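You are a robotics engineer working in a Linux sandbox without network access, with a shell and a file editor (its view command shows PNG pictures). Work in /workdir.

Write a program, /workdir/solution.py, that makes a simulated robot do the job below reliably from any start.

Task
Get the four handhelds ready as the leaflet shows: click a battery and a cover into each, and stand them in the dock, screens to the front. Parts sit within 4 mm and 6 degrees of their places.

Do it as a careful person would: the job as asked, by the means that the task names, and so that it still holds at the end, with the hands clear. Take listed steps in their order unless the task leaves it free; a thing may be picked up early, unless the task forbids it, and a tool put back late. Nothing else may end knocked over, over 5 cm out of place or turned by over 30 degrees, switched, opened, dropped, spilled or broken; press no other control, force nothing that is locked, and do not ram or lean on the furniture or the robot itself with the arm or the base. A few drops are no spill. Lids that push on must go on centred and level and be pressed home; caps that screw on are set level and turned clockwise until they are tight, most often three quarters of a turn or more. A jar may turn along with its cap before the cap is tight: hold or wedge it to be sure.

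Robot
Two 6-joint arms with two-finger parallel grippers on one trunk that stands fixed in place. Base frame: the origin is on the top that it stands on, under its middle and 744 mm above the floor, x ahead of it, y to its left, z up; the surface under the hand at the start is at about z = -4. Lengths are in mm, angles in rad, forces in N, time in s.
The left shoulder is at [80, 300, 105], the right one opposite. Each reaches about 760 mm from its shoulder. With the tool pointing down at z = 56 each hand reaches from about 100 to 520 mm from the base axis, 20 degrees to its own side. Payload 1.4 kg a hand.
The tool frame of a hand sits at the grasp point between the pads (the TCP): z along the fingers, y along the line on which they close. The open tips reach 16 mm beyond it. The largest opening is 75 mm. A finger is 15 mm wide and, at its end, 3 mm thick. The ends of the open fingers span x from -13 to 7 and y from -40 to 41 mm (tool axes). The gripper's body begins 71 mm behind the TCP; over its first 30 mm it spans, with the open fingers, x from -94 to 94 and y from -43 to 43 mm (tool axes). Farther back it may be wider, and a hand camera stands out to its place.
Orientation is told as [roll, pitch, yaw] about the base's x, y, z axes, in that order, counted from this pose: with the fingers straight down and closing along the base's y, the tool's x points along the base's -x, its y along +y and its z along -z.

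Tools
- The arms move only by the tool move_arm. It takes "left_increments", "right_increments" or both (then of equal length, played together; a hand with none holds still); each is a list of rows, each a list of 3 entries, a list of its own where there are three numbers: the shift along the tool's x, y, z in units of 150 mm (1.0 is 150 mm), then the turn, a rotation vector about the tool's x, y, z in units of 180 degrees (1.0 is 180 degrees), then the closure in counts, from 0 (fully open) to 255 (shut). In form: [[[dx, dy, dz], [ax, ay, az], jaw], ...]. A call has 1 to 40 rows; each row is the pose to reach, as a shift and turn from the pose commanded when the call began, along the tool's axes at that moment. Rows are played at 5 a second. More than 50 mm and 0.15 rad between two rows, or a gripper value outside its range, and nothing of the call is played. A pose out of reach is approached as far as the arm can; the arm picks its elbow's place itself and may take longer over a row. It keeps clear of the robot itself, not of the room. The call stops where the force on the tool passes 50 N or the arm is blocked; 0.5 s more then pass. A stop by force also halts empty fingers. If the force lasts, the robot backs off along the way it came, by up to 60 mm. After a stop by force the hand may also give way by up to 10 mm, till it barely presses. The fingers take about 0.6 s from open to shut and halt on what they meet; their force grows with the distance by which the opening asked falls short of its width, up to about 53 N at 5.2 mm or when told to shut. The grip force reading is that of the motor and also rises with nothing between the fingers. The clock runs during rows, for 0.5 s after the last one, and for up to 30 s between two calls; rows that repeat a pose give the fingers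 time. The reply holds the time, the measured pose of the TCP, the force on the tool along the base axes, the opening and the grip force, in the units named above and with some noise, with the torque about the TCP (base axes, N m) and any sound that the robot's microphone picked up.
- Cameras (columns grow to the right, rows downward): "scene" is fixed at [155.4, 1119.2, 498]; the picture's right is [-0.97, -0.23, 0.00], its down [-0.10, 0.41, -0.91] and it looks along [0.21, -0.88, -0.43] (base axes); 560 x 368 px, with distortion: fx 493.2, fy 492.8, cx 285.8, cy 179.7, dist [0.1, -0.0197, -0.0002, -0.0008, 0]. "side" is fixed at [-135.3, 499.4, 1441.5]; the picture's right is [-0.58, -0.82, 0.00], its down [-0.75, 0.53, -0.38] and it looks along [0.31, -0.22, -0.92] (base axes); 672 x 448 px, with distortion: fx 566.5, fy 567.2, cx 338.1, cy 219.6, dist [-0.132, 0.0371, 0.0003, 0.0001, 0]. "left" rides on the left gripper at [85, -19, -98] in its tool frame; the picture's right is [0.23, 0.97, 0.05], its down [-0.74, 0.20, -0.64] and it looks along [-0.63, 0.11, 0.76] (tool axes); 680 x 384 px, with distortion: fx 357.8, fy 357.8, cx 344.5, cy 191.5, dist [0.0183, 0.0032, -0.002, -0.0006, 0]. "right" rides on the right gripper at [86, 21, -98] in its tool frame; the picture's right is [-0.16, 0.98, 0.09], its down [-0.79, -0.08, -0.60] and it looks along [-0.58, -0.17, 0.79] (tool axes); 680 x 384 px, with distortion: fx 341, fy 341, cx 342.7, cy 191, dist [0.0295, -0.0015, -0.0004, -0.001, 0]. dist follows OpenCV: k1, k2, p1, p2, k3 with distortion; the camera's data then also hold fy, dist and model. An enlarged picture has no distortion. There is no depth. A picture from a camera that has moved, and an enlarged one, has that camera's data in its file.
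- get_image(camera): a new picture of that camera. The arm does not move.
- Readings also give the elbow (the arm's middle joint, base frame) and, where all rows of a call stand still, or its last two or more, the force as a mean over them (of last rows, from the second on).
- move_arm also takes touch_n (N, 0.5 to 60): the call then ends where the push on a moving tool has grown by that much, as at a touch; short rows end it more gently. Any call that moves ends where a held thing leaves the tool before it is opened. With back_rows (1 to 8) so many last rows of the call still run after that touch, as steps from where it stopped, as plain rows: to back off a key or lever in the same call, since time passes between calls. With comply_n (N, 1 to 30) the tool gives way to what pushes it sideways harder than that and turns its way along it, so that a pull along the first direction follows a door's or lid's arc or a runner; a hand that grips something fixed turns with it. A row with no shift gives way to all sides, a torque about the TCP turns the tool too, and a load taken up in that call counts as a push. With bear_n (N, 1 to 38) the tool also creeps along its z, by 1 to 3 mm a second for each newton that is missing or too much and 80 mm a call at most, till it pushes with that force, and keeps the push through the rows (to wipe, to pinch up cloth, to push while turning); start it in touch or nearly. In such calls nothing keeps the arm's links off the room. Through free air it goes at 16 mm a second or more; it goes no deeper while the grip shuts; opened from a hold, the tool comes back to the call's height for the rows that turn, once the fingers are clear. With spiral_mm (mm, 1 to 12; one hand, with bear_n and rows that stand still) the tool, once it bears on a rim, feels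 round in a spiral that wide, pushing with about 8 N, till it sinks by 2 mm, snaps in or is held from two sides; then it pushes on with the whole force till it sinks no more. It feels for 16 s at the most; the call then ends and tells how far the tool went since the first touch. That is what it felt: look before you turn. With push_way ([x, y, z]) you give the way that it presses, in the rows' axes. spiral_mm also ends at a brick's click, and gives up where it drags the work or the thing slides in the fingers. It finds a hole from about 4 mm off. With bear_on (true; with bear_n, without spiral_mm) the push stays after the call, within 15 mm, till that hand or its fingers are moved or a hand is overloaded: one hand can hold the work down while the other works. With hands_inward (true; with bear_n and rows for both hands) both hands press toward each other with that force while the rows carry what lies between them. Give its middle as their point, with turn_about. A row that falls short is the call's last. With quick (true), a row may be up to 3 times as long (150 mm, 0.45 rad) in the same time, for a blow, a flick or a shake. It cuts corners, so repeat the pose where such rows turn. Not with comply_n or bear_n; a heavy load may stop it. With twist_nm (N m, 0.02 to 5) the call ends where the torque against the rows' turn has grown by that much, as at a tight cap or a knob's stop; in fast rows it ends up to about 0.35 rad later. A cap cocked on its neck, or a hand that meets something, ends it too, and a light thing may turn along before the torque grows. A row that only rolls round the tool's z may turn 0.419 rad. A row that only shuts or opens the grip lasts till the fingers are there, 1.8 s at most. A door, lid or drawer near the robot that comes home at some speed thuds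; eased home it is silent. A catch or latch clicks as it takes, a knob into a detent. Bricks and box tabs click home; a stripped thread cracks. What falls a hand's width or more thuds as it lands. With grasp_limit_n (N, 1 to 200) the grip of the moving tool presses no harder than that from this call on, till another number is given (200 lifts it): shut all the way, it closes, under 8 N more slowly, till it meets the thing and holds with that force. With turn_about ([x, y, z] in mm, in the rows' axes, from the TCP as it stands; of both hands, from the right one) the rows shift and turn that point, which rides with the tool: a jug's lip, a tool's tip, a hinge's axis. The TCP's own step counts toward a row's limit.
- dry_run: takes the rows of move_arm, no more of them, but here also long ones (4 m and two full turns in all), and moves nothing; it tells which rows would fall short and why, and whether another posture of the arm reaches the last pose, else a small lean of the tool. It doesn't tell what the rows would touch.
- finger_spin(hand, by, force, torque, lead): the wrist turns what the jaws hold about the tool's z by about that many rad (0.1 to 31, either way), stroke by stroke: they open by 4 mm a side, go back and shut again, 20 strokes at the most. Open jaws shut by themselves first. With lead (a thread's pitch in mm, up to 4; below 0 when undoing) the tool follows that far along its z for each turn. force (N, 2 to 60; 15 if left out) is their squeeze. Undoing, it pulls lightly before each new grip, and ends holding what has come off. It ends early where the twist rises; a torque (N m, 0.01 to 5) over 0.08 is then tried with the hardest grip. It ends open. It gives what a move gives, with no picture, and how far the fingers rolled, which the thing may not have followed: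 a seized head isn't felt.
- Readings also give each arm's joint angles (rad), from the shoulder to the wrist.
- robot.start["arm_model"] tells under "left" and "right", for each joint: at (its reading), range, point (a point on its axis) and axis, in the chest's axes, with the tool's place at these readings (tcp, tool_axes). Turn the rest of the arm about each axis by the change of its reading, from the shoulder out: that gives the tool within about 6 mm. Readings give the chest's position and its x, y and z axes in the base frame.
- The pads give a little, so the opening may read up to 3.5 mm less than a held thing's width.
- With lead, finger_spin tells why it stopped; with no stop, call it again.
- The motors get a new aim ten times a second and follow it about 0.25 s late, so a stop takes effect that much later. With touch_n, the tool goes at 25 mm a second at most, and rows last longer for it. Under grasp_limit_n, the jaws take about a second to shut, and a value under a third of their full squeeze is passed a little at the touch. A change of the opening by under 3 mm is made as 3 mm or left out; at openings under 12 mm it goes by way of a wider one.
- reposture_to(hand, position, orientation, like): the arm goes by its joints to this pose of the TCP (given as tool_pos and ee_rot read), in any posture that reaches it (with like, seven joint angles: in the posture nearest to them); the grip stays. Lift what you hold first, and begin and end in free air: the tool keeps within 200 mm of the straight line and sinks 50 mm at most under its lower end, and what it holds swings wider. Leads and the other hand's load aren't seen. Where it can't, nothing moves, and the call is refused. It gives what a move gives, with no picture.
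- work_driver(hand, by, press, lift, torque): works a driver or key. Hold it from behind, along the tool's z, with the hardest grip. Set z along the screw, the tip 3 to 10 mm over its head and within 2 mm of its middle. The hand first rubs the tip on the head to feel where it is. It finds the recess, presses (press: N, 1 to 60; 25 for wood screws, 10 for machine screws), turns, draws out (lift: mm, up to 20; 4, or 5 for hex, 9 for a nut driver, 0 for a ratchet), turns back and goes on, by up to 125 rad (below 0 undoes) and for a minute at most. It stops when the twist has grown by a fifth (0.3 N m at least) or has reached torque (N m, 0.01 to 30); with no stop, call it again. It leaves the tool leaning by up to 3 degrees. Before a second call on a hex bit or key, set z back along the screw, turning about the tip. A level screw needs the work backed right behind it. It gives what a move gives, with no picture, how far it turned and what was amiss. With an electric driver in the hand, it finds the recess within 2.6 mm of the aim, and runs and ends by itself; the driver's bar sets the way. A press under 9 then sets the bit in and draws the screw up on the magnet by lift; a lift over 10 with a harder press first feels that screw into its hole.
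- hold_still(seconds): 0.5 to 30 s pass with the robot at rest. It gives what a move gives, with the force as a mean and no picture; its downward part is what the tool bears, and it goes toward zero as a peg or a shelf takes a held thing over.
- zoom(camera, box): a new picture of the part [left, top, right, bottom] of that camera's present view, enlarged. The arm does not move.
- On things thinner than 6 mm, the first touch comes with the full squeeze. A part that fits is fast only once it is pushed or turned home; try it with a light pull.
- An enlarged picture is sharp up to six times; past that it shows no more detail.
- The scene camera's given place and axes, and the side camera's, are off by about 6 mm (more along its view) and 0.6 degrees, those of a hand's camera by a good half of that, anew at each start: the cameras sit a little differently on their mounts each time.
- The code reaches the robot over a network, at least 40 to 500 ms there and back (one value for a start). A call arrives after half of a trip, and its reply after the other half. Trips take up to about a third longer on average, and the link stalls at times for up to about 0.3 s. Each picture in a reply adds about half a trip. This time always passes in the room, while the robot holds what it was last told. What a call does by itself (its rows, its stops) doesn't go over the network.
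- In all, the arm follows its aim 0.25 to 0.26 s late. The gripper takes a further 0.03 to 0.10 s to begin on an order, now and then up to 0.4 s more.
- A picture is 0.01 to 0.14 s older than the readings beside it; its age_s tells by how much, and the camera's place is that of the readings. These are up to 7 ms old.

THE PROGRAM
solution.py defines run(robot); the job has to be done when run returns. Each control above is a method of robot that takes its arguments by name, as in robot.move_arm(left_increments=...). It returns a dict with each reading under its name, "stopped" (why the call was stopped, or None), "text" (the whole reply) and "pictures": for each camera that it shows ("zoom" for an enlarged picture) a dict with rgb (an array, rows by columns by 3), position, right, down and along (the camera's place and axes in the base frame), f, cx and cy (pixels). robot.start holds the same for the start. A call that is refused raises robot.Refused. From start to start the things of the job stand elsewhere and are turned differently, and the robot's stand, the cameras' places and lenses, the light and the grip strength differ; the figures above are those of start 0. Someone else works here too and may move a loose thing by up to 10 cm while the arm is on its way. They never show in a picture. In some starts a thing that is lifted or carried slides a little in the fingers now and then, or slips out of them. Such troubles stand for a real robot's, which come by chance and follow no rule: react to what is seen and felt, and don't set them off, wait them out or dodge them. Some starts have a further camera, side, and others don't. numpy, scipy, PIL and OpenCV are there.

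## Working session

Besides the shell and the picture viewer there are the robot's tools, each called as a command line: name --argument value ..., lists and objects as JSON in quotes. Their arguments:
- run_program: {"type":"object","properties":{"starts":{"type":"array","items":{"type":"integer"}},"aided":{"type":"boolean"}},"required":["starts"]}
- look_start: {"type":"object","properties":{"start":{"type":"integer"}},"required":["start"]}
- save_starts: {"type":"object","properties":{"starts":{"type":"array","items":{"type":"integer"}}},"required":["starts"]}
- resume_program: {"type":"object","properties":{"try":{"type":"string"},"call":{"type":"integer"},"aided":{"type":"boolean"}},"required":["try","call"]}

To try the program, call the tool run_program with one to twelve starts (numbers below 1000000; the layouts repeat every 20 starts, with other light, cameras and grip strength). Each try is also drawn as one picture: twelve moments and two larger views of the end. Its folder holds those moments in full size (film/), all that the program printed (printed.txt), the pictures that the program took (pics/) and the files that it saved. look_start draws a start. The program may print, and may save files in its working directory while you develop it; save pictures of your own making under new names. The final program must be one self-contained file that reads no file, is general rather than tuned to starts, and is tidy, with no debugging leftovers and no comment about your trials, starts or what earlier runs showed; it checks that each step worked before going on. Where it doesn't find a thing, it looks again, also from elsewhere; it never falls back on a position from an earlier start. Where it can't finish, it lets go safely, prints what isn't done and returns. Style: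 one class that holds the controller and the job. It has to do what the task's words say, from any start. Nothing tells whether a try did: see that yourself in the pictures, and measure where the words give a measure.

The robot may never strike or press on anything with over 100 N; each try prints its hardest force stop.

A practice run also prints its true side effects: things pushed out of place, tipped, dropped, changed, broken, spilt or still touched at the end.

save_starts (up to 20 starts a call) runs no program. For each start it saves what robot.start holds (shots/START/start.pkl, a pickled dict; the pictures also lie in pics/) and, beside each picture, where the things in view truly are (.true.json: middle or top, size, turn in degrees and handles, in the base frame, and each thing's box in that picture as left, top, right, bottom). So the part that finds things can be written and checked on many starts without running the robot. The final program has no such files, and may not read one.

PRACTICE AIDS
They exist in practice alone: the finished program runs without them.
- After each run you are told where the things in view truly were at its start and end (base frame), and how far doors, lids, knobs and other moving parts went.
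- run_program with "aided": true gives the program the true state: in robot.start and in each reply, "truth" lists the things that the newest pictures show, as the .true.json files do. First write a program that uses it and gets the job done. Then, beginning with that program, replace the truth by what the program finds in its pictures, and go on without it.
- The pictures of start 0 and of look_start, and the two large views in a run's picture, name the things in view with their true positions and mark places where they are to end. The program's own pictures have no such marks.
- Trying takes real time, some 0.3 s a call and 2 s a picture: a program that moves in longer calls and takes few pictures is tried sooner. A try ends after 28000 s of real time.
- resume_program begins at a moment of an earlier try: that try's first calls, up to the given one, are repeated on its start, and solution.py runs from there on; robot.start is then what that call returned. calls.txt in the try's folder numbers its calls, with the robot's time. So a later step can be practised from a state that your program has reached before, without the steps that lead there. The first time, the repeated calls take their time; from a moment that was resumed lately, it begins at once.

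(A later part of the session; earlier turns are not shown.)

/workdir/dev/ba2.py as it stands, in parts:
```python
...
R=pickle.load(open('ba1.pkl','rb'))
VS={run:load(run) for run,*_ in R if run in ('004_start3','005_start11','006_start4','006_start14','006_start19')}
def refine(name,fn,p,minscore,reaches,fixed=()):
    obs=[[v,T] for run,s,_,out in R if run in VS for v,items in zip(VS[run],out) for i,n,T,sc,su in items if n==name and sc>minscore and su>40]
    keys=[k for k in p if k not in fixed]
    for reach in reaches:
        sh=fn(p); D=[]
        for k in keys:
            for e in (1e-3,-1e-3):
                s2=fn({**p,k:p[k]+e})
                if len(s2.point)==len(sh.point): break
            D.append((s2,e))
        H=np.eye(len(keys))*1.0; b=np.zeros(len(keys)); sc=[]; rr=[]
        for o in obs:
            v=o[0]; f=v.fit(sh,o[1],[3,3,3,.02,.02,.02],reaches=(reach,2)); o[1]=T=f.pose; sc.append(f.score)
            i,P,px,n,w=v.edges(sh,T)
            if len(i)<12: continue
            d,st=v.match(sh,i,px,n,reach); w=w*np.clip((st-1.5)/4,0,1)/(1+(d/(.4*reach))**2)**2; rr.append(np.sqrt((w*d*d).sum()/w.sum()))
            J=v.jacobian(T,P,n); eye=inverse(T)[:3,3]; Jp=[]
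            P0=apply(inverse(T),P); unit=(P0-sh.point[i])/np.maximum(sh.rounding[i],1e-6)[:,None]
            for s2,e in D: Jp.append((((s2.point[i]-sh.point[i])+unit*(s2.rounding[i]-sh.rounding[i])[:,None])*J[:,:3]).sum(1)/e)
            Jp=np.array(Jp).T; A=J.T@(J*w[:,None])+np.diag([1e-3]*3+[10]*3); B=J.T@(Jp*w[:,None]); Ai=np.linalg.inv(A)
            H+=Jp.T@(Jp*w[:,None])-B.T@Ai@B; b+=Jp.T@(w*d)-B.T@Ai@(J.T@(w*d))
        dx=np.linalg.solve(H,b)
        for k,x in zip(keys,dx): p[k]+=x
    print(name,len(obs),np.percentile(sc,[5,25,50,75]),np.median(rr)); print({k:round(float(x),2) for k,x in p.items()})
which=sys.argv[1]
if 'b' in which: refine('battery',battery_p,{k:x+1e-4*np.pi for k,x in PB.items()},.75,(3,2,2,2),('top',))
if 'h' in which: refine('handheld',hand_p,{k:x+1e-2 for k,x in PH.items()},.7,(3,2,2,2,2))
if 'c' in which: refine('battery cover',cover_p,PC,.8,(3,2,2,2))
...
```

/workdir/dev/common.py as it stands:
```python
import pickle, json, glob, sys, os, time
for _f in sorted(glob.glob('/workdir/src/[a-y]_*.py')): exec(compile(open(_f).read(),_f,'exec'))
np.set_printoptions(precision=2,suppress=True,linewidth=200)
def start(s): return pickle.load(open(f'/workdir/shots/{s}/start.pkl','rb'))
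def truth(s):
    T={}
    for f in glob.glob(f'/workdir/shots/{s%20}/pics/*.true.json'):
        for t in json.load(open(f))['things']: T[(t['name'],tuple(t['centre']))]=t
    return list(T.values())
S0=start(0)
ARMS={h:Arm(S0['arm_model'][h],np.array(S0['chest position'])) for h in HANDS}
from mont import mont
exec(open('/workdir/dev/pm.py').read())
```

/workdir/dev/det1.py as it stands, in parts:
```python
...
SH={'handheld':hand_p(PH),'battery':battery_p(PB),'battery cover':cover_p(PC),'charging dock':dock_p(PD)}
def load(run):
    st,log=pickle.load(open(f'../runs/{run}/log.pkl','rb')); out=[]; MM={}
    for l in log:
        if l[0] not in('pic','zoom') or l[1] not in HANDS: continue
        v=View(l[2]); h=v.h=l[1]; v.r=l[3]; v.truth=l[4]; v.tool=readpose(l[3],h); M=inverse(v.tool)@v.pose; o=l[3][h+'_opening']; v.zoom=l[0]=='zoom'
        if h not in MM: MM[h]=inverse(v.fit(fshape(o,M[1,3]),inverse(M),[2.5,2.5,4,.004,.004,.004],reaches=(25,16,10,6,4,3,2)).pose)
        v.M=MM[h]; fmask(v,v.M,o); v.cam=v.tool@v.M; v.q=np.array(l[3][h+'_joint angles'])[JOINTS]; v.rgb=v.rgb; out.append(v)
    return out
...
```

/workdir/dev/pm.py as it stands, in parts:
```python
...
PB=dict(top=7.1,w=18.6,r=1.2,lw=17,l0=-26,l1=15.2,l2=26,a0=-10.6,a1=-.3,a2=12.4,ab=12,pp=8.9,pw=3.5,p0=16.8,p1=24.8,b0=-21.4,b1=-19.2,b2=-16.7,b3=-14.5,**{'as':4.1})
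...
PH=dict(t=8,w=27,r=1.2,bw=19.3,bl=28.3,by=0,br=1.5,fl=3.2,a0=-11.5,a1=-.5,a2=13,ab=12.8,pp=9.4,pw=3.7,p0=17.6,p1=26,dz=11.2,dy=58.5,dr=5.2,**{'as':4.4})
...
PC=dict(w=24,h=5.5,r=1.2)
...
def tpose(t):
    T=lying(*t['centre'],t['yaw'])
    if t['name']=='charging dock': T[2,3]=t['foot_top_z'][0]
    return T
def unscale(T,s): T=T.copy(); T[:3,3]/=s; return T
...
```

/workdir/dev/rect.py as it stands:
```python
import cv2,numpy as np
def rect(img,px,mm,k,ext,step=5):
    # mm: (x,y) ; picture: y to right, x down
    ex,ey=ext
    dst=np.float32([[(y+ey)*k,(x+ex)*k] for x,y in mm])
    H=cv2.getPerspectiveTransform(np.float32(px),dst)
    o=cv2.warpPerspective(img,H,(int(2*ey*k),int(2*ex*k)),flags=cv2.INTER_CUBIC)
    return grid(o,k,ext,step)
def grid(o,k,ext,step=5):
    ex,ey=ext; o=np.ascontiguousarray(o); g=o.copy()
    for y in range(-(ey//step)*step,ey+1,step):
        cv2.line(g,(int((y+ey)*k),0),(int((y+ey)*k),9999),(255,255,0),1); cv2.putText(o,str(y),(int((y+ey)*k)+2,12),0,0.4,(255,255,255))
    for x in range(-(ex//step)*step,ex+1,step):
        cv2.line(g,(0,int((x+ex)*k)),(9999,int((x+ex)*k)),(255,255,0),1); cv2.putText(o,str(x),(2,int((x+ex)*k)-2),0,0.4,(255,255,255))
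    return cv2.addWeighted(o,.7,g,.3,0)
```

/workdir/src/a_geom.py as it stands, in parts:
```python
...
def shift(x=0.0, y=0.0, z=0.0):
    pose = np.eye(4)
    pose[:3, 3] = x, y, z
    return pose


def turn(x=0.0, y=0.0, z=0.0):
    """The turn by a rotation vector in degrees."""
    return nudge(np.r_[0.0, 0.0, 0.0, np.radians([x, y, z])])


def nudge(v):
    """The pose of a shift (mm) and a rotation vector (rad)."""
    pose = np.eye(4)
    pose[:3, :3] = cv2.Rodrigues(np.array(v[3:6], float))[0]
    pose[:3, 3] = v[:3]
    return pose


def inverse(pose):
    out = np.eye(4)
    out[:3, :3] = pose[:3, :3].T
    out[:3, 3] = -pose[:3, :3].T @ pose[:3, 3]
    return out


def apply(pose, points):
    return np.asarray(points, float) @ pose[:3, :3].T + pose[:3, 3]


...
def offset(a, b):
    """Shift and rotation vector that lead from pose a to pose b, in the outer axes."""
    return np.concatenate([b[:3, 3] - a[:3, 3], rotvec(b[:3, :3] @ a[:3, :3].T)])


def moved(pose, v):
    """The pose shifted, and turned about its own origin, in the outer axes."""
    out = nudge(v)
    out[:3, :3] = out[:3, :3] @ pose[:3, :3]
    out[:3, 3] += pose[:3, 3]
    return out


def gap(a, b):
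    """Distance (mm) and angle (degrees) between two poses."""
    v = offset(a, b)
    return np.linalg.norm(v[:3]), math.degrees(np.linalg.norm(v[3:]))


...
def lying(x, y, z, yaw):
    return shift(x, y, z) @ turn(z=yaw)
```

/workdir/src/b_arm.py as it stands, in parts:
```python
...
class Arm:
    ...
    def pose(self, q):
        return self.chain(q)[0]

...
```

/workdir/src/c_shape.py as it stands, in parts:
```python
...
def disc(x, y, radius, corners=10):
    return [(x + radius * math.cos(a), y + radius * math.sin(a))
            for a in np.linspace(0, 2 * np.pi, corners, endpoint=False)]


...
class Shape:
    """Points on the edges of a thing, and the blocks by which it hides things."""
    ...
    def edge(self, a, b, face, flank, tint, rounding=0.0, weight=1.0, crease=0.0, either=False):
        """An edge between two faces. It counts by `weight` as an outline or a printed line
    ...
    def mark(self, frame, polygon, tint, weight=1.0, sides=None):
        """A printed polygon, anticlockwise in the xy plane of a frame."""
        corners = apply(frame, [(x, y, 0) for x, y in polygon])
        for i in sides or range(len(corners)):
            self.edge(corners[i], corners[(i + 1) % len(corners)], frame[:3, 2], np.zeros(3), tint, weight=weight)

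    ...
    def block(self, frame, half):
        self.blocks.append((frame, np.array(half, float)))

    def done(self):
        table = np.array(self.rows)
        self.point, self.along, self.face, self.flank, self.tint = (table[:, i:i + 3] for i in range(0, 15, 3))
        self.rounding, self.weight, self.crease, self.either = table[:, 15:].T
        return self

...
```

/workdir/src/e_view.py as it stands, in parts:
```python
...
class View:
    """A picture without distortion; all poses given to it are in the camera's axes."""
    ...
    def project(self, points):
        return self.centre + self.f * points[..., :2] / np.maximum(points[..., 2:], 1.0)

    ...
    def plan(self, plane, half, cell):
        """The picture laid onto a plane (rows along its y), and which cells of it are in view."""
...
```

View /workdir/dev/m1.png

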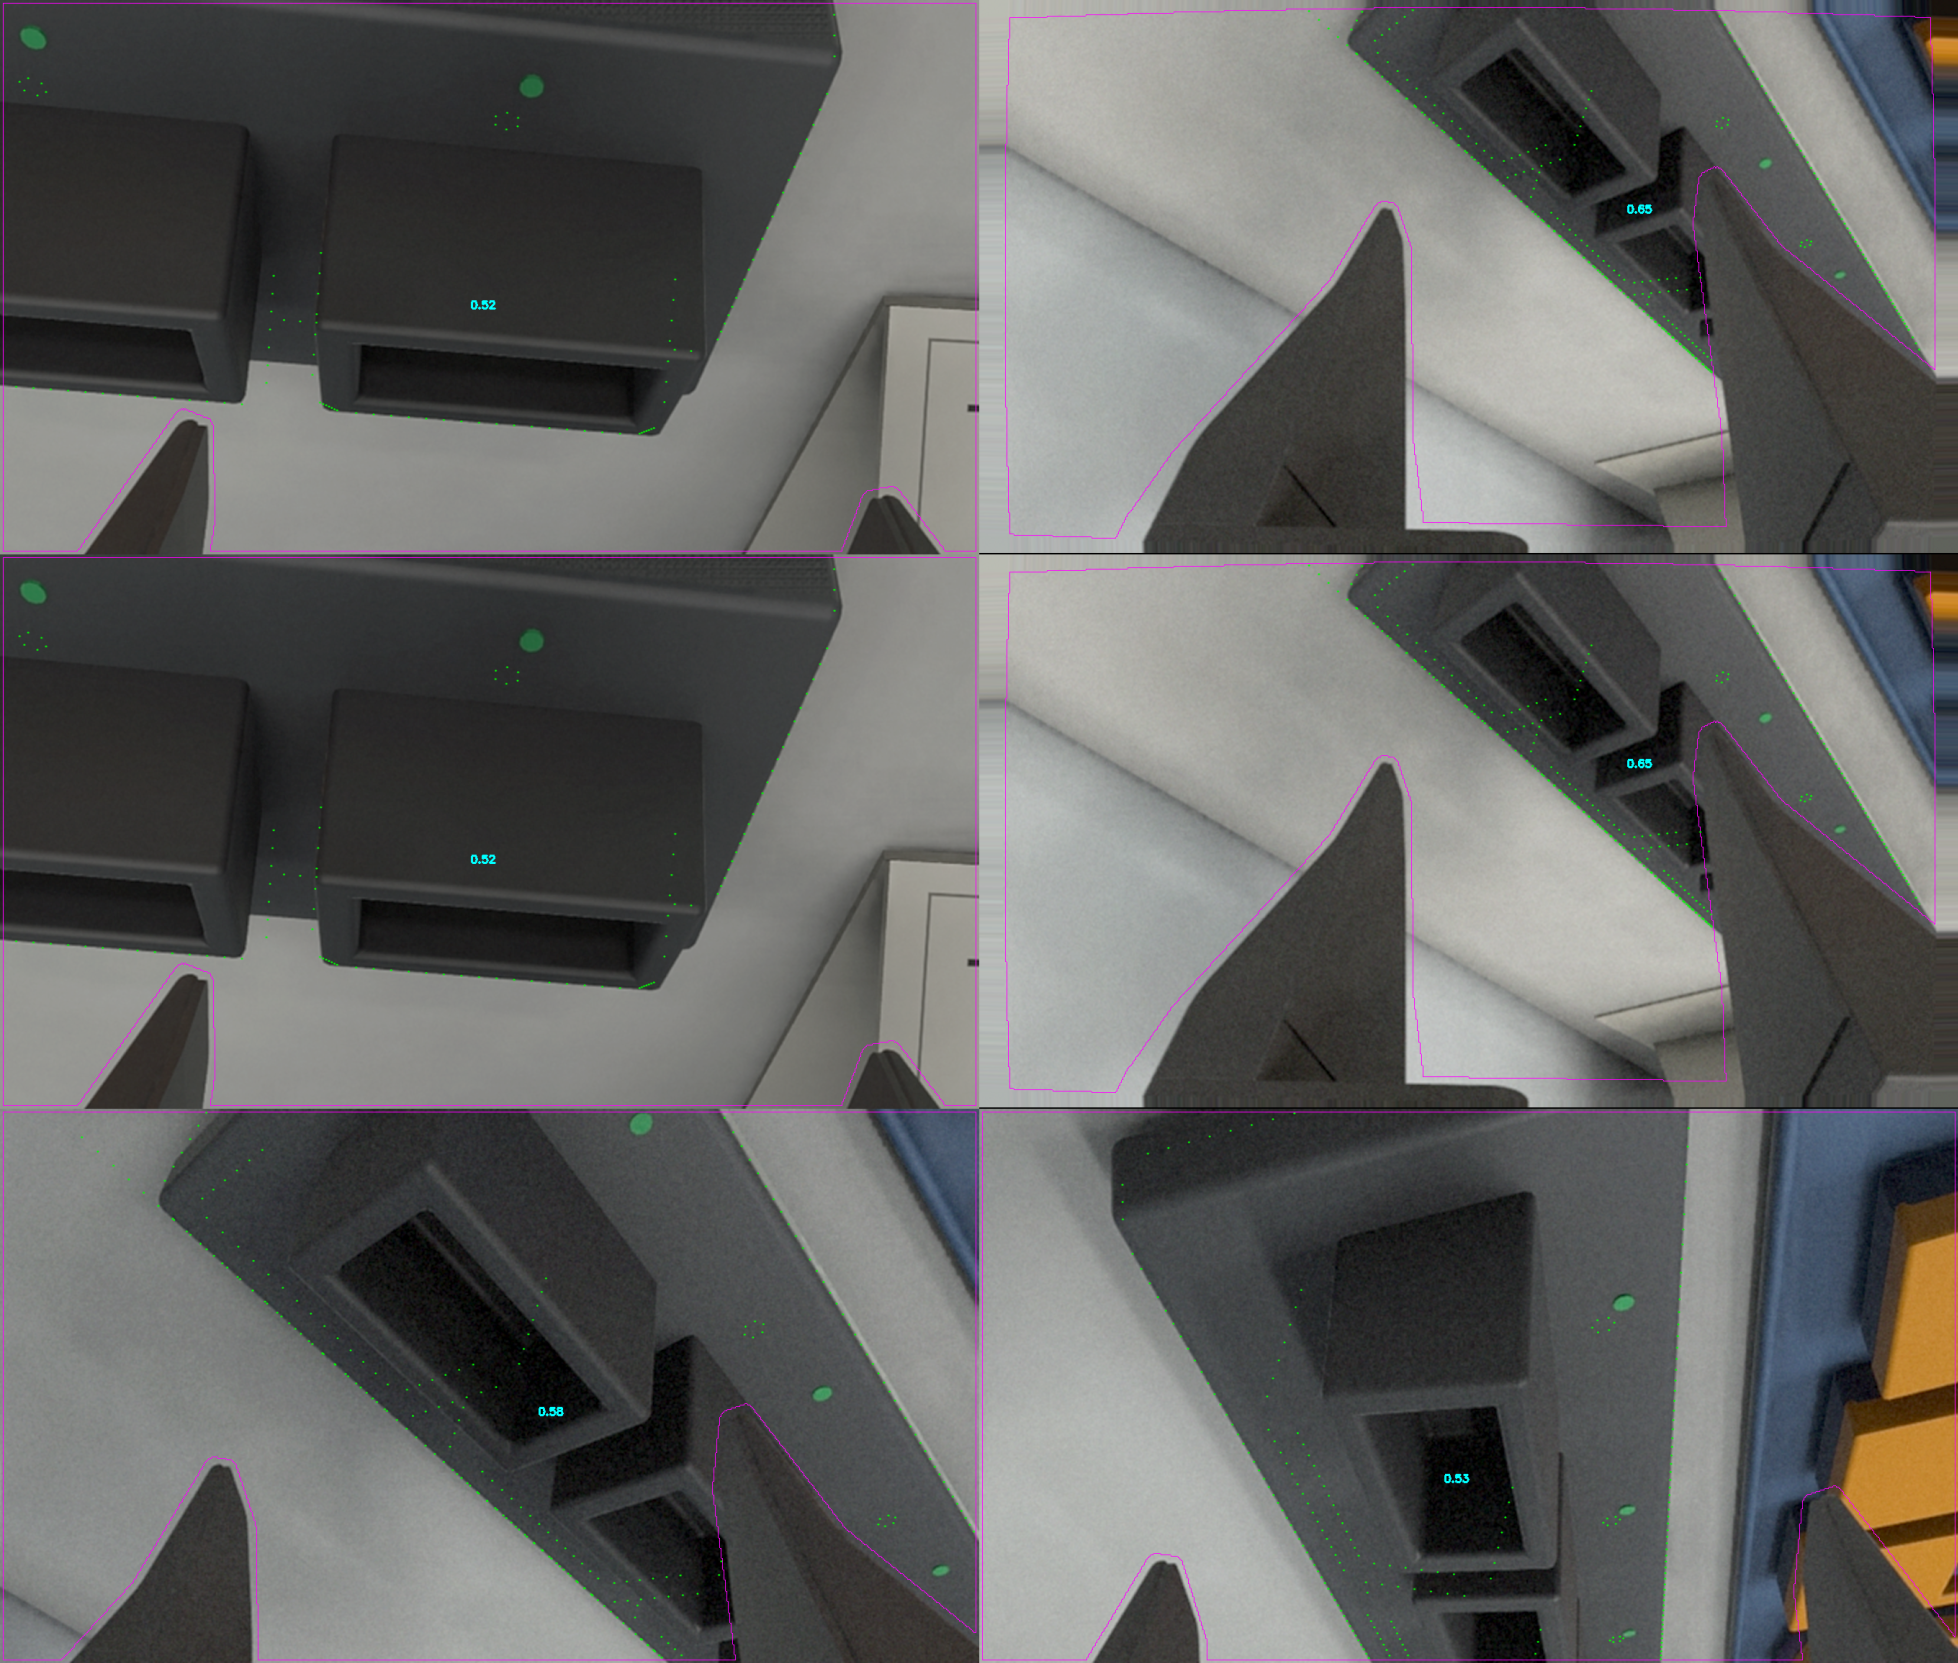

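```bash
cd /workdir/dev; export OMP_NUM_THREADS=1 OPENBLAS_NUM_THREADS=1; cat > dk.py <<'E'
from det1 import *
vs=[v for v in load('005_start11') if v.zoom]; V=[vs[6],vs[12],vs[13]]
D=tpose([t for t in truth(11) if 'dock' in t['name']][0]); s=354/360
obs=[[('L',0,0,0,531,86),('L',1,0,0,33,38),('B',0,-1,-1,843,60),('B',0,-1,1,694,396),('F',0,-1,-1,703,168),('F',0,1,-1,334,134),('F',1,-1,-1,249,125),('M',0,-1,-1,707,356),('M',0,1,-1,317,325),('M',0,-1,1,657,437),('M',0,1,1,325,411),('M',1,-1,-1,222,317),('M',1,-1,1,243,404)],
[('L',3,0,0,641,15),('L',2,0,0,822,286),('L',1,0,0,941,462),('B',0,1,1,157,88),('M',3,1,-1,430,55),('M',3,-1,-1,650,312),('M',3,1,1,290,162),('M',3,-1,1,513,363),('F',3,-1,-1,659,173),('F',2,1,-1,692,225),('M',2,1,-1,688,347),('M',2,1,1,549,401)],
[('L',3,0,0,644,195),('L',2,0,0,648,402),('L',1,0,0,650,526),('B',0,1,1,131,106),('F',3,1,-1,556,83),('F',3,1,1,359,131),('M',3,1,-1,549,273),('M',3,1,1,341,286),('M',3,-1,-1,579,461),('M',3,-1,1,427,462)]]
def pt(p,t,k,sx,sy):
    h,pitch,my,mz,le,pw,ptk,ly=p; M=shift((k-1.5)*pitch,my,mz)@turn(x=-le)
    if t=='L': return [(k-1.5)*pitch,ly,h+.5]
    if t=='B': return [180*sx,50*sy,h]
    P=apply(M,[sx*pw,sy*ptk,0])
    return P if t=='M' else P+M[:3,2]*(h-P[2])/M[2,2]
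def res(x):
    r=[]
    for i,(v,ob) in enumerate(zip(V,obs)):
        T=unscale(inverse(v.cam)@D,s)@nudge(x[8+6*i:14+6*i])
        r+=list((v.project(apply(T,[pt(x[:8],*o[:4]) for o in ob]))-((np.array([o[4:] for o in ob])+.5)/1.44-.5)).ravel())
    return np.r_[r,(pt(x[:8],'M',0,1,-1)[2]-61.6)*10]
o=least_squares(res,np.r_[20,84,10,56,15,35,18,-35,np.zeros(18)],x_scale=[1]*8+[1,1,1,.01,.01,.01]*3)
print(o.x[:8],np.std(o.fun))
st,log=pickle.load(open('../runs/004_start3/log.pkl','rb'))
Z=[l[2] for l in log if l[0]=='zoom' and 'dock' in l[5]]
from rect import grid
v=View(Z[0]); D3=tpose([t for t in truth(3) if 'dock' in t['name']][0])
c,_=v.plan(unscale(inverse(v.pose)@D3,352/360)@shift(z=20),(200,70),.25)
cv2.imwrite('m1.png',grid((255*(c/255)**.5).astype(np.uint8)[...,::-1],4,(70,200),20))
E
python3 dk.py
```

```text
[ 22.09  85.14  -0.11  59.07   8.24  34.56  17.62 -38.41] 1.4354839732361626
```

View /workdir/dev/m1.png

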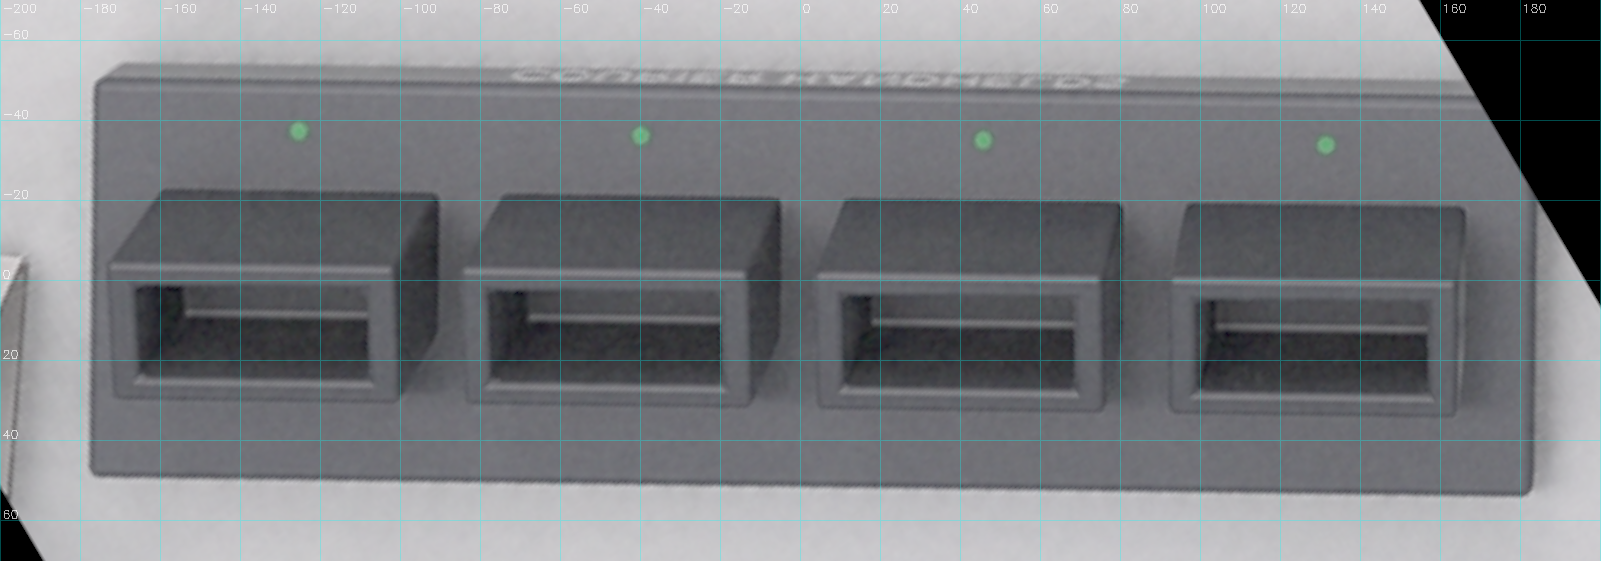

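```bash
cd /workdir/dev; export OMP_NUM_THREADS=1 OPENBLAS_NUM_THREADS=1; cat >> pm.py <<'E'
def dock_p(p):
    s=Shape(4.0); h=p['h']
    s.box(shift(z=h/2),(180,p['w'],h/2),-LIGHT,p['r'],bottom=0.5); s.block(shift(z=h/2),(179,p['w']-1,h/2-.5))
    for k in (-1.5,-.5,.5,1.5):
        M=shift(k*p['pitch'],p['my'],p['mz'])@turn(x=-p['lean'])
        s.box(M@shift(z=-17),(p['pw'],p['pt'],17),-LIGHT,p['pr'],bottom=0)
        for yaw,a,b,c,d in ((0,p['pw'],p['pt'],p['iw'],p['it']),(90,p['pt'],p['pw'],p['it'],p['iw']),(180,p['pw'],p['pt'],p['iw'],p['it']),(270,p['pt'],p['pw'],p['it'],p['iw'])):
            F=M@turn(z=yaw); s.block(F@shift(0,3-b,-22),(a,2.5,21.5))
            s.edge(apply(F,(-c,-d,-p['iz'])),apply(F,(c,-d,-p['iz'])),F[:3,2],F[:3,1],LIGHT,p['ir'],.7,.4)
        s.mark(shift(z=p['lz']),disc(k*p['pitch'],p['ly'],p['lr'],6),np.array([-.5,1,-.2]),3)
    return s.done()
PD=dict(h=22.1,w=50.1,r=1.5,pitch=85.1,my=0,mz=59,lean=8.2,pw=34.6,pt=17.9,pr=1.5,iw=28.3,it=12.3,iz=0.3,ir=2,lz=22.5,ly=-38.4,lr=2.3)
E
python3 ba1.py >/dev/null; python3 ba2.py dv; sed -e 's/and su>40\]/and su>40 and (v.zoom or su>200)]/' ba2.py > ba2z.py; python3 ba2z.py d
```

```text
charging dock 143 [0.64 0.8  0.85 0.89] 0.2501517391757357
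{'h': 21.91, 'w': 50.04, 'r': 2.54, 'pitch': 85.1, 'my': 1.28, 'mz': 58.84, 'lean': 9.95, 'pw': 34.98, 'pt': 17.73, 'pr': 2.34, 'iw': 29.15, 'it': 14.76, 'iz': -0.24, 'ir': -0.35, 'lz': 23.22, 'ly': -38.73, 'lr': 2.38}
14
charging dock 11 [0.79 0.82 0.85 0.87] 0.19003170546578418
{'h': 19.99, 'w': 49.91, 'r': 3.57, 'pitch': 84.97, 'my': 1.62, 'mz': 56.54, 'lean': 10.87, 'pw': 34.87, 'pt': 18.1, 'pr': 2.51, 'iw': 27.65, 'it': 11.51, 'iz': 0.77, 'ir': 0.78, 'lz': 20.7, 'ly': -37.98, 'lr': 2.28}
```

View /workdir/dev/m1.png

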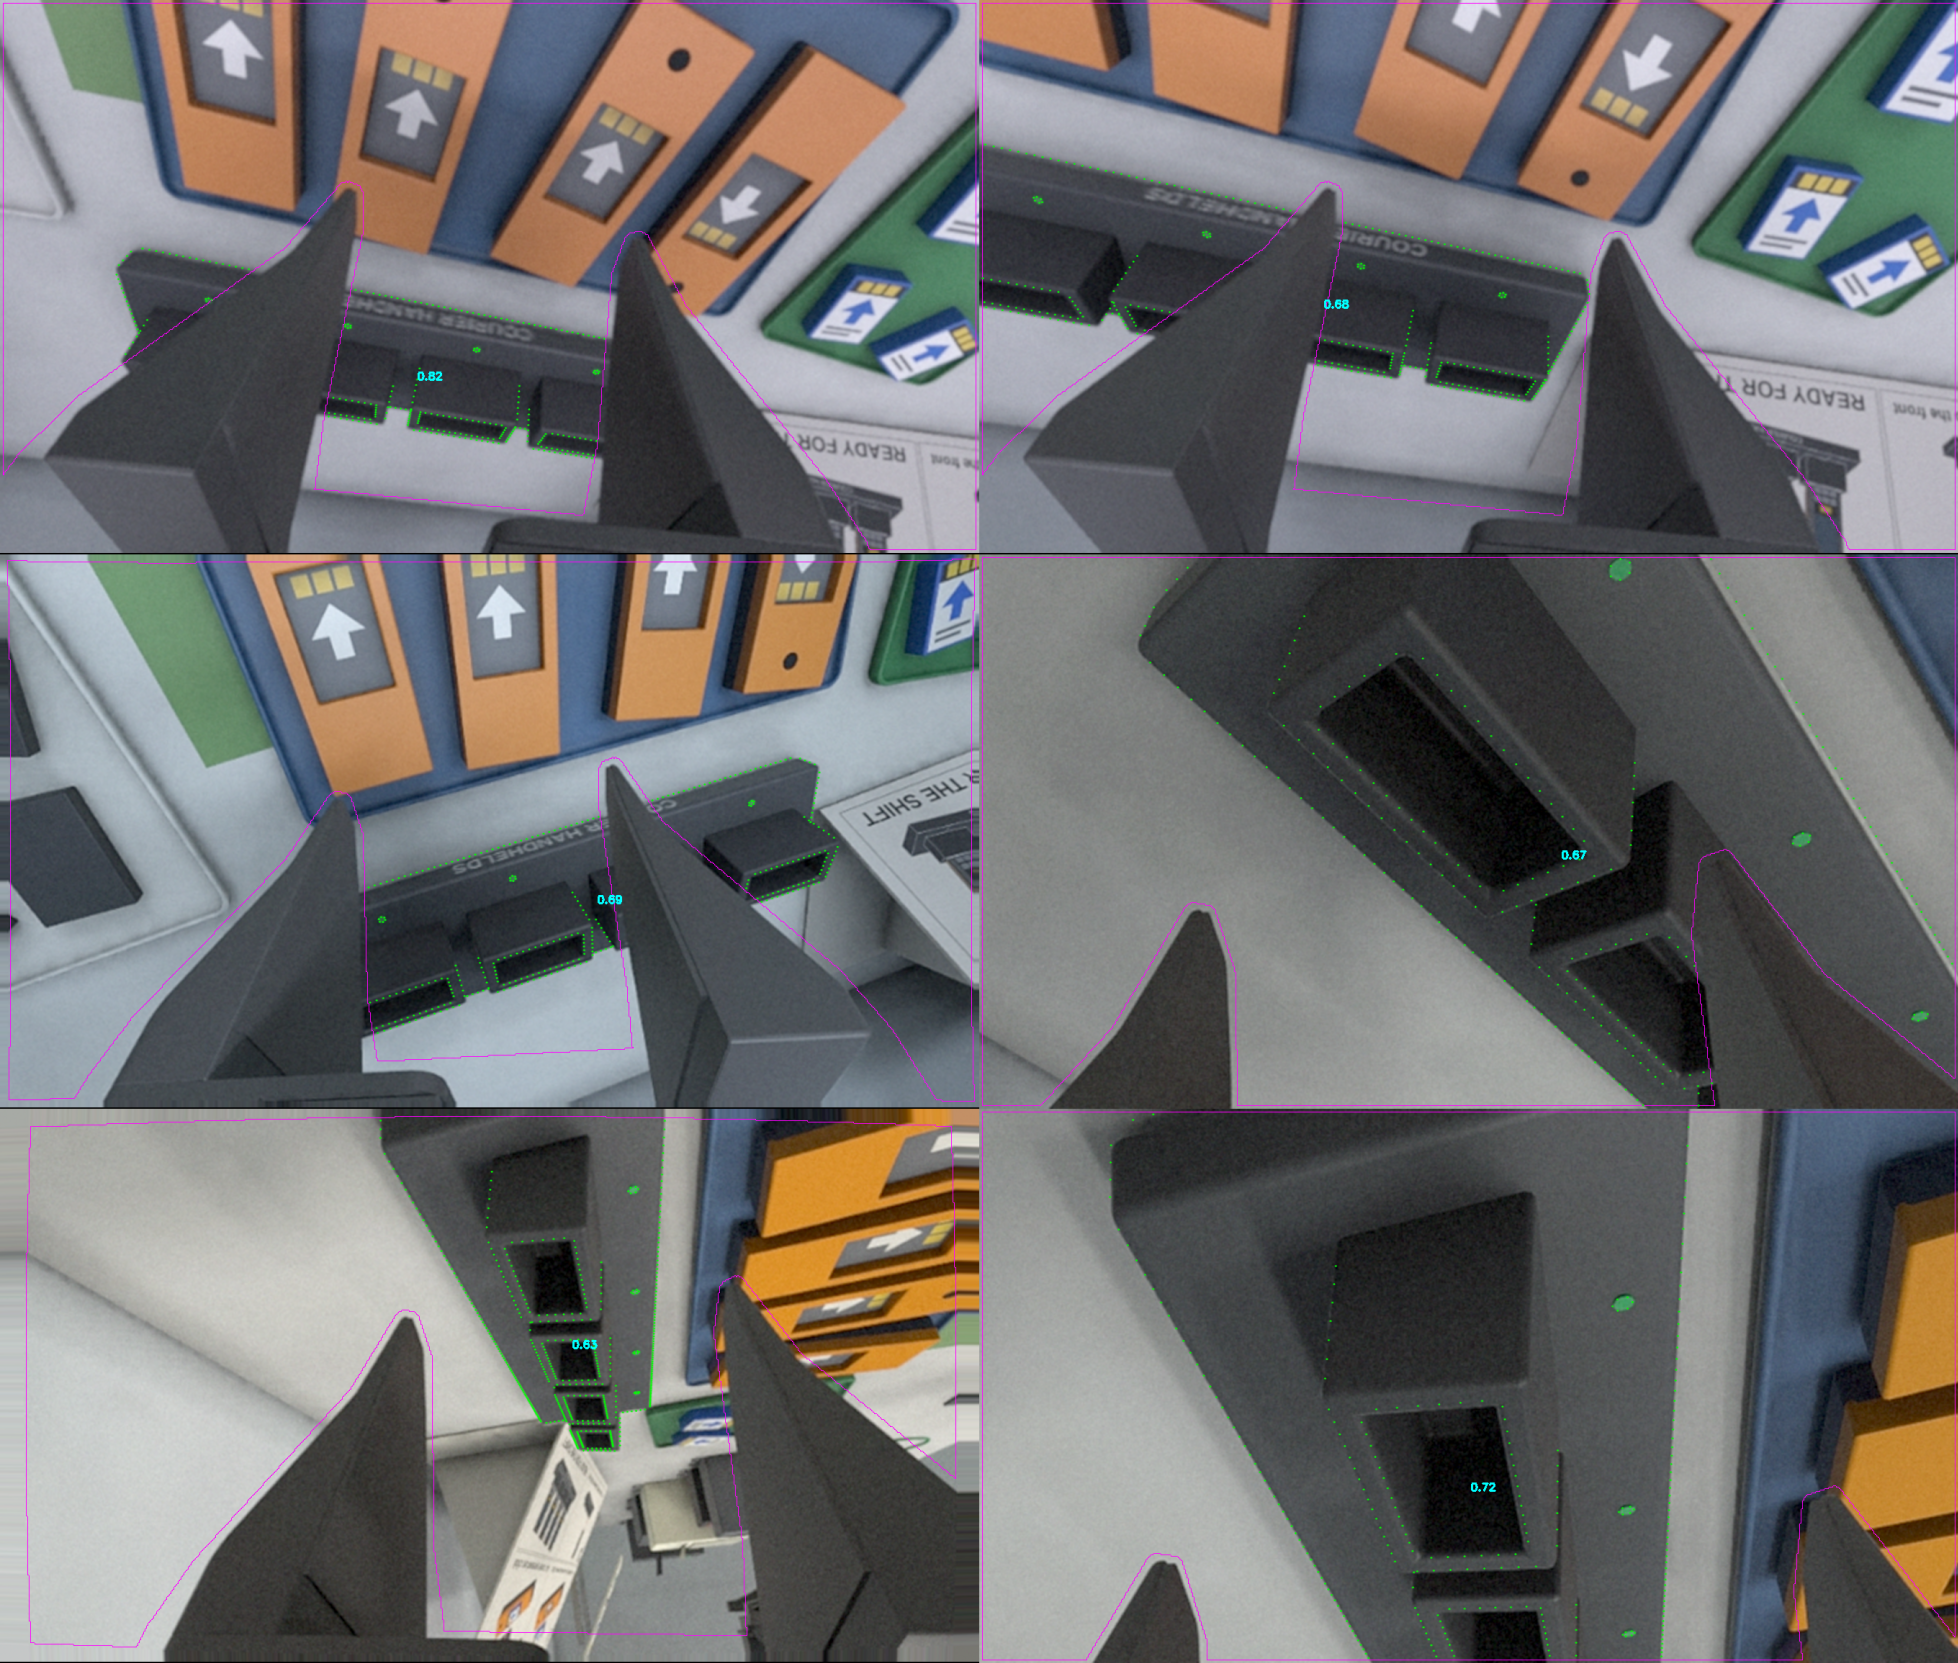

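```bash
cd /workdir/dev; export OMP_NUM_THREADS=1 OPENBLAS_NUM_THREADS=1; cat >> pm.py <<'E'
PD=dict(h=22,w=50.01,r=2.5,pitch=85.0,my=1.3,mz=58.6,lean=10,pw=35,pt=18,pr=2.3,iw=28.2,it=12.2,iz=0.0,ir=1.5,lz=22.9,ly=-38.4,lr=2.35)
PH.update({'t': 9.6, 'w': 27, 'r': 1.1, 'bw': 19.0, 'bl': 28.1, 'by': 0.0, 'br': 1.8, 'fl': 4.2, 'a0': -11, 'a1': -0.3, 'a2': 13.2, 'ab': 13, 'pp': 9.4, 'pw': 3.74, 'p0': 17.8, 'p1': 26.2, 'dz': 11.3, 'dy': 58.6, 'dr': 5.0, 'as': 4.5})
PB.update({'top': 7.1, 'w': 18.5, 'r': 1.0, 'lw': 16.72, 'l0': -25.6, 'l1': 15.25, 'l2': 25.5, 'a0': -10.4, 'a1': -0.1, 'a2': 12.4, 'ab': 11.7, 'pp': 8.7, 'pw': 3.46, 'p0': 16.8, 'p1': 24.65, 'b0': -21.0, 'b1': -18.9, 'b2': -16.3, 'b3': -14.2, 'as': 4.0})
PC.update(h=5.45,r=1.15)
E
sed -i "s/.7,(3,2,2,2,2))/.7,(3,2,2,2,2),('r','dz'))/; s/('top',)/('top','r')/" ba2.py
sed -e 's/and su>40\]/and su>40 and v.zoom]/' ba2.py > ba2z.py
python3 ba1.py >/dev/null; python3 ba2.py bh;  python3 ba2z.py bh
cat > ba3.py <<'E'
# free camera poses from all things, per run
from det1 import *
from scipy.sparse import lil_matrix
from scipy.optimize._numdiff import approx_derivative
R=pickle.load(open('ba1.pkl','rb')); OUT={}
for run,s,T,out in R:
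    vs=load(run); obs=[]; cams=[]; keep=[]
    for v,items in zip(vs,out):
        if v.zoom: continue
        fs=[(i,v.fit(SH[n],P,[3,3,3,.02,.02,.02],reaches=(2,2))) for i,n,P,sc,su in items if sc>(.65 if 'dock' in n else .8) and su>25]
        if sum(f.support for i,f in fs)<120: continue
        i,f=max(fs,key=lambda a:a[1].support); cams.append(tpose(T[i])@inverse(unscale(f.pose,1/s))); keep.append(v)
        obs+=[(len(cams)-1,i,f,np.linalg.cholesky(f.information+1e-6*np.eye(6)).T) for i,f in fs]
    nT=len(T); kinds=list(SH)
    def res(x):
        O=[lying(*x[3*i:3*i+2],x[3*nT+kinds.index(t['name'])],0)@tpose(t)@turn(z=x[3*i+2]) for i,t in enumerate(T)]; sc=s+x[3*nT+4]*.001
        C=[inverse(moved(c,x[3*nT+5+6*k:3*nT+11+6*k])) for k,c in enumerate(cams)]
        return np.concatenate([L@offset(np.eye(4),inverse(f.pose)@unscale(C[k]@O[i],sc)) for k,i,f,L in obs]+[x[:3*nT+4]/.3,x[3*nT+4:3*nT+5]])
    x=np.zeros(3*nT+5+6*len(cams)); S=lil_matrix((len(res(x)),len(x)))
    for j,(k,i,f,L) in enumerate(obs): S[6*j:6*j+6,3*i:3*i+3]=1; S[6*j:6*j+6,3*nT:3*nT+5]=1; S[6*j:6*j+6,3*nT+5+6*k:3*nT+11+6*k]=1
    for j in range(3*nT+5): S[6*len(obs)+j,j]=1
    for it in range(6):
        J=approx_derivative(res,x,sparsity=S,method='2-point',abs_step=1e-6).toarray(); r=res(x); e=(r[:6*len(obs)].reshape(-1,6)**2).sum(1); w=np.r_[np.repeat(1/(1+e/(30 if it>1 else 1e4)),6),np.ones(3*nT+5)]
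        x-=np.linalg.solve(J.T@(J*w[:,None]),J.T@(w*r))
    print(run,len(cams),'chi2',[round(float(np.median([e[j] for j,o in enumerate(obs) if T[o[1]]['name']==n])),1) for n in kinds],'dz',x[3*nT:3*nT+5],'xy',np.abs(x[:3*nT]).max())
    OUT[run]=[(v.h,v.q,v.tool,moved(c,x[3*nT+5+6*k:3*nT+11+6*k])@inverse(v.M),v.r) for k,(v,c) in enumerate(zip(keep,cams))]
pickle.dump(OUT,open('ba3.pkl','wb'))
for h,q,tool,true,r in OUT['006_start4']: print(h,np.degrees(q).round(),offset(tool,true)*[1,1,1,57.3,57.3,57.3],np.array(gap(ARMS[h].pose(q),tool)))
E
python3 ba3.py
```

```text
battery 216 [0.92 0.96 0.98 0.99] 0.22849072631397793
{'top': 7.1, 'w': 18.53, 'r': 1.0, 'lw': 16.56, 'l0': -25.47, 'l1': 15.28, 'l2': 24.96, 'a0': -10.06, 'a1': 0.01, 'a2': 12.18, 'ab': 11.51, 'pp': 8.58, 'pw': 3.42, 'p0': 16.8, 'p1': 24.57, 'b0': -20.78, 'b1': -18.73, 'b2': -16.1, 'b3': -14.06, 'as': 3.83}
handheld 295 [0.9  0.97 0.99 1.  ] 0.18233678066080475
{'t': 9.0, 'w': 26.97, 'r': 1.11, 'bw': 18.78, 'bl': 28.12, 'by': 0.19, 'br': 0.85, 'fl': 4.28, 'a0': -10.95, 'a1': -0.3, 'a2': 13.17, 'ab': 12.94, 'pp': 9.28, 'pw': 3.7, 'p0': 17.64, 'p1': 26.03, 'dz': 11.31, 'dy': 58.09, 'dr': 4.88, 'as': 4.52}
battery 4 [1. 1. 1. 1.] 0.11382426349959297
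{'top': 7.1, 'w': 18.47, 'r': 1.0, 'lw': 16.56, 'l0': -25.57, 'l1': 15.2, 'l2': 25.54, 'a0': -10.38, 'a1': -0.18, 'a2': 12.34, 'ab': 11.74, 'pp': 8.61, 'pw': 3.42, 'p0': 16.72, 'p1': 24.59, 'b0': -21.04, 'b1': -18.92, 'b2': -16.37, 'b3': -14.22, 'as': 3.99}
handheld 5 [0.97 0.98 0.99 0.99] 0.1583876937616381
{'t': 9.2, 'w': 26.93, 'r': 1.11, 'bw': 18.76, 'bl': 27.99, 'by': -0.13, 'br': 1.34, 'fl': 4.42, 'a0': -10.88, 'a1': -0.24, 'a2': 13.14, 'ab': 12.82, 'pp': 9.32, 'pw': 3.72, 'p0': 17.71, 'p1': 26.07, 'dz': 11.31, 'dy': 58.27, 'dr': 5.14, 'as': 4.48}
004_start3 54 chi2 [6.4, 4.1, 0.7, 4.6] dz [-0.06  0.31 -0.73  0.47 -2.1 ] xy 0.8126471684881401
005_start11 11 chi2 [5.5, 1.0, 1.4, 5.7] dz [ 0.21  0.14 -0.   -0.35 -2.99] xy 0.6798016484290014
006_start0 42 chi2 [5.4, 1.5, 1.4, 7.2] dz [-0.14 -0.04 -0.12  0.3  -4.62] xy 0.6259142369840374
006_start4 42 chi2 [6.4, 1.2, 0.8, 4.4] dz [ 0.09  0.18 -0.48  0.21 -1.7 ] xy 0.6503620380318673
006_start5 40 chi2 [4.3, 2.0, 1.6, 3.8] dz [-0.41 -0.2  -0.01  0.62 -2.09] xy 0.6692464092531942
006_start9 37 chi2 [5.2, 2.4, 0.8, 4.3] dz [-0.33  0.16  0.06  0.1  -2.14] xy 0.5554193316957766
006_start14 34 chi2 [7.5, 3.8, 0.5, 9.2] dz [ 0.05  0.15 -0.36  0.16 -1.06] xy 0.9285648981525104
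006_start19 39 chi2 [5.3, 2.7, 1.0, 2.7] dz [ 0.08  0.1  -0.1  -0.09 -2.98] xy 0.5464423638906768
left [30. -1. 93. 58. 90. -0.] [-3.8  -1.53  0.59  0.22 -1.68 -1.81] [0.3  0.06]
left [30. -1. 93. 58. 90. -0.] [-3.54 -0.94  0.6   0.23 -1.73 -1.68] [0.31 0.07]
left [30. -1. 93. 58. 90. -0.] [-3.8  -1.52  0.75  0.25 -1.7  -1.79] [0.41 0.14]
left [30. -1. 93. 58. 90. -0.] [-3.68 -1.52  0.65  0.25 -1.69 -1.79] [0.25 0.04]
left [ 25. -12. 111.  80.  90.  -0.] [-1.99 -1.88 -0.53 -0.6  -1.41 -1.8 ] [0.15 0.07]
left [-25. -21. 120.  80.  90.   0.] [-1.54  1.36  0.21 -0.18 -1.91 -1.65] [0.26 0.06]
left [ 10. -23. 122.  81.  90.   0.] [-1.28 -1.04 -0.31 -0.63 -1.62 -1.55] [0.48 0.09]
left [55.  6. 96. 79. 90. 54.] [-4.76 -3.35 -1.24 -0.67 -0.92 -1.75] [0.2  0.09]
left [ 30.  24.  79.  77.  90. -50.] [-0.86 -2.54  0.39 -0.72 -1.21 -1.74] [0.35 0.03]
left [45. 29. 73. 77. 90. 44.] [-3.02 -2.44 -1.39 -0.52 -0.82 -1.71] [0.78 0.22]
left [35. 38. 58. 76. 90. 35.] [-2.71 -1.87 -1.19 -0.17 -1.57 -1.43] [0.37 0.1 ]
left [ 35.  25.  71.  84. 120. -80.] [-1.1  -3.64  0.12 -0.4  -0.03 -1.52] [0.15 0.12]
left [35. 11. 90. 80. 61. 80.] [-3.57 -2.46  0.27 -0.96 -1.71 -1.54] [0.45 0.06]
left [40. 16. 92. 83. 90. 40.] [-1.71 -3.06 -1.14 -1.17 -1.06 -1.43] [0.43 0.05]
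left [ 40.  14. 100.  67.  90.  40.] [-3.23 -1.93 -0.4  -0.7  -0.91 -1.68] [0.32 0.09]
left [ 40.  14. 100.  67.  90. -40.] [-0.44 -1.27 -0.6  -0.74 -1.04 -1.48] [0.14 0.05]
left [ 20.   3. 114.  63.  90.  20.] [-2.2  -1.93  0.22 -0.52 -1.24 -1.82] [0.51 0.12]
left [  1.  -0. 121.  59.  90.   1.] [-1.49  0.22  0.79 -0.46 -1.46 -1.61] [0.31 0.12]
left [  0.  -0. 121.  59.  90.  90.] [-1.83 -2.57  2.15 -0.48 -1.47 -1.8 ] [0.26 0.09]
left [  0.   0. 121.  59.  90. -89.] [ 1.14 -0.38  1.62 -0.68 -1.66 -1.73] [0.24 0.12]
left [-10. -11. 112.  80.  90.  -0.] [-1.53 -0.35  0.13 -0.33 -1.66 -1.92] [0.42 0.15]
right [30. -0. 92. 58. 90. -0.] [-7.23  5.11  2.68  1.78 -2.59  2.48] [0.55 0.08]
right [30. -0. 93. 58. 90. -0.] [-7.56  5.85  2.47  1.67 -2.64  2.55] [0.23 0.05]
right [30. -0. 93. 58. 90.  0.] [-7.03  5.28  2.34  1.71 -2.52  2.46] [0.1  0.06]
right [30. -0. 92. 58. 90. -0.] [-7.29  5.66  2.6   1.78 -2.67  2.52] [0.3  0.07]
right [ 26. -11. 111.  80.  90.   0.] [-4.91  7.17 -0.57  2.99 -1.97  1.57] [0.4  0.18]
right [-25. -20. 119.  80.  90.   1.] [-1.16 -1.16 -0.12  0.8  -4.45  1.41] [0.2  0.11]
right [  9. -23. 122.  81.  90.  -1.] [-2.95  5.24 -0.59  2.65 -3.02  1.37] [0.13 0.04]
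right [55.  7. 95. 79. 90. 54.] [-9.95  9.13 -0.94  2.88 -0.1   1.36] [0.37 0.08]
right [ 30.  24.  78.  77.  90. -50.] [-3.2   5.73 -1.37  3.17 -1.58  1.42] [0.33 0.03]
right [45. 29. 74. 77. 90. 45.] [-5.56  5.68 -0.92  3.02 -0.58  1.2 ] [0.31 0.1 ]
right [35. 37. 59. 76. 90. 35.] [-3.97  3.89 -0.53  2.64 -1.55  1.57] [0.33 0.15]
right [ 35.  25.  71.  84. 120. -80.] [-6.89  5.   -4.98  2.59 -0.58  0.99] [0.36 0.14]
right [35. 11. 90. 80. 60. 80.] [-4.27  4.58  4.49  3.57 -1.65  0.89] [0.55 0.1 ]
right [40. 16. 92. 83. 90. 41.] [-5.53  8.18 -2.17  3.66 -0.92  0.62] [0.57 0.13]
right [ 40.  13. 100.  67.  90.  41.] [-6.11  5.75 -0.65  3.08 -0.79  1.15] [0.43 0.06]
right [ 40.  14. 100.  67.  90. -40.] [-5.04  6.82 -2.28  3.19 -0.84  1.41] [0.29 0.11]
right [ 20.   3. 114.  63.  90.  20.] [-4.28  4.87  0.02  2.89 -2.13  1.63] [0.19 0.05]
right [  1.   0. 121.  59.  90.   1.] [-2.2   1.18  0.34  2.27 -3.23  1.26] [0.7  0.17]
right [  0.  -0. 121.  59.  90.  90.] [-1.74  3.89  4.82  2.26 -3.23  1.47] [0.25 0.03]
right [  0.  -0. 121.  59.  90. -89.] [ 0.7   1.12  0.85  2.61 -3.26  1.36] [0.53 0.08]
right [-10. -11. 112.  80.  90.  -0.] [-1.5   1.39  0.03  1.83 -3.85  1.73] [0.67 0.18]
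```

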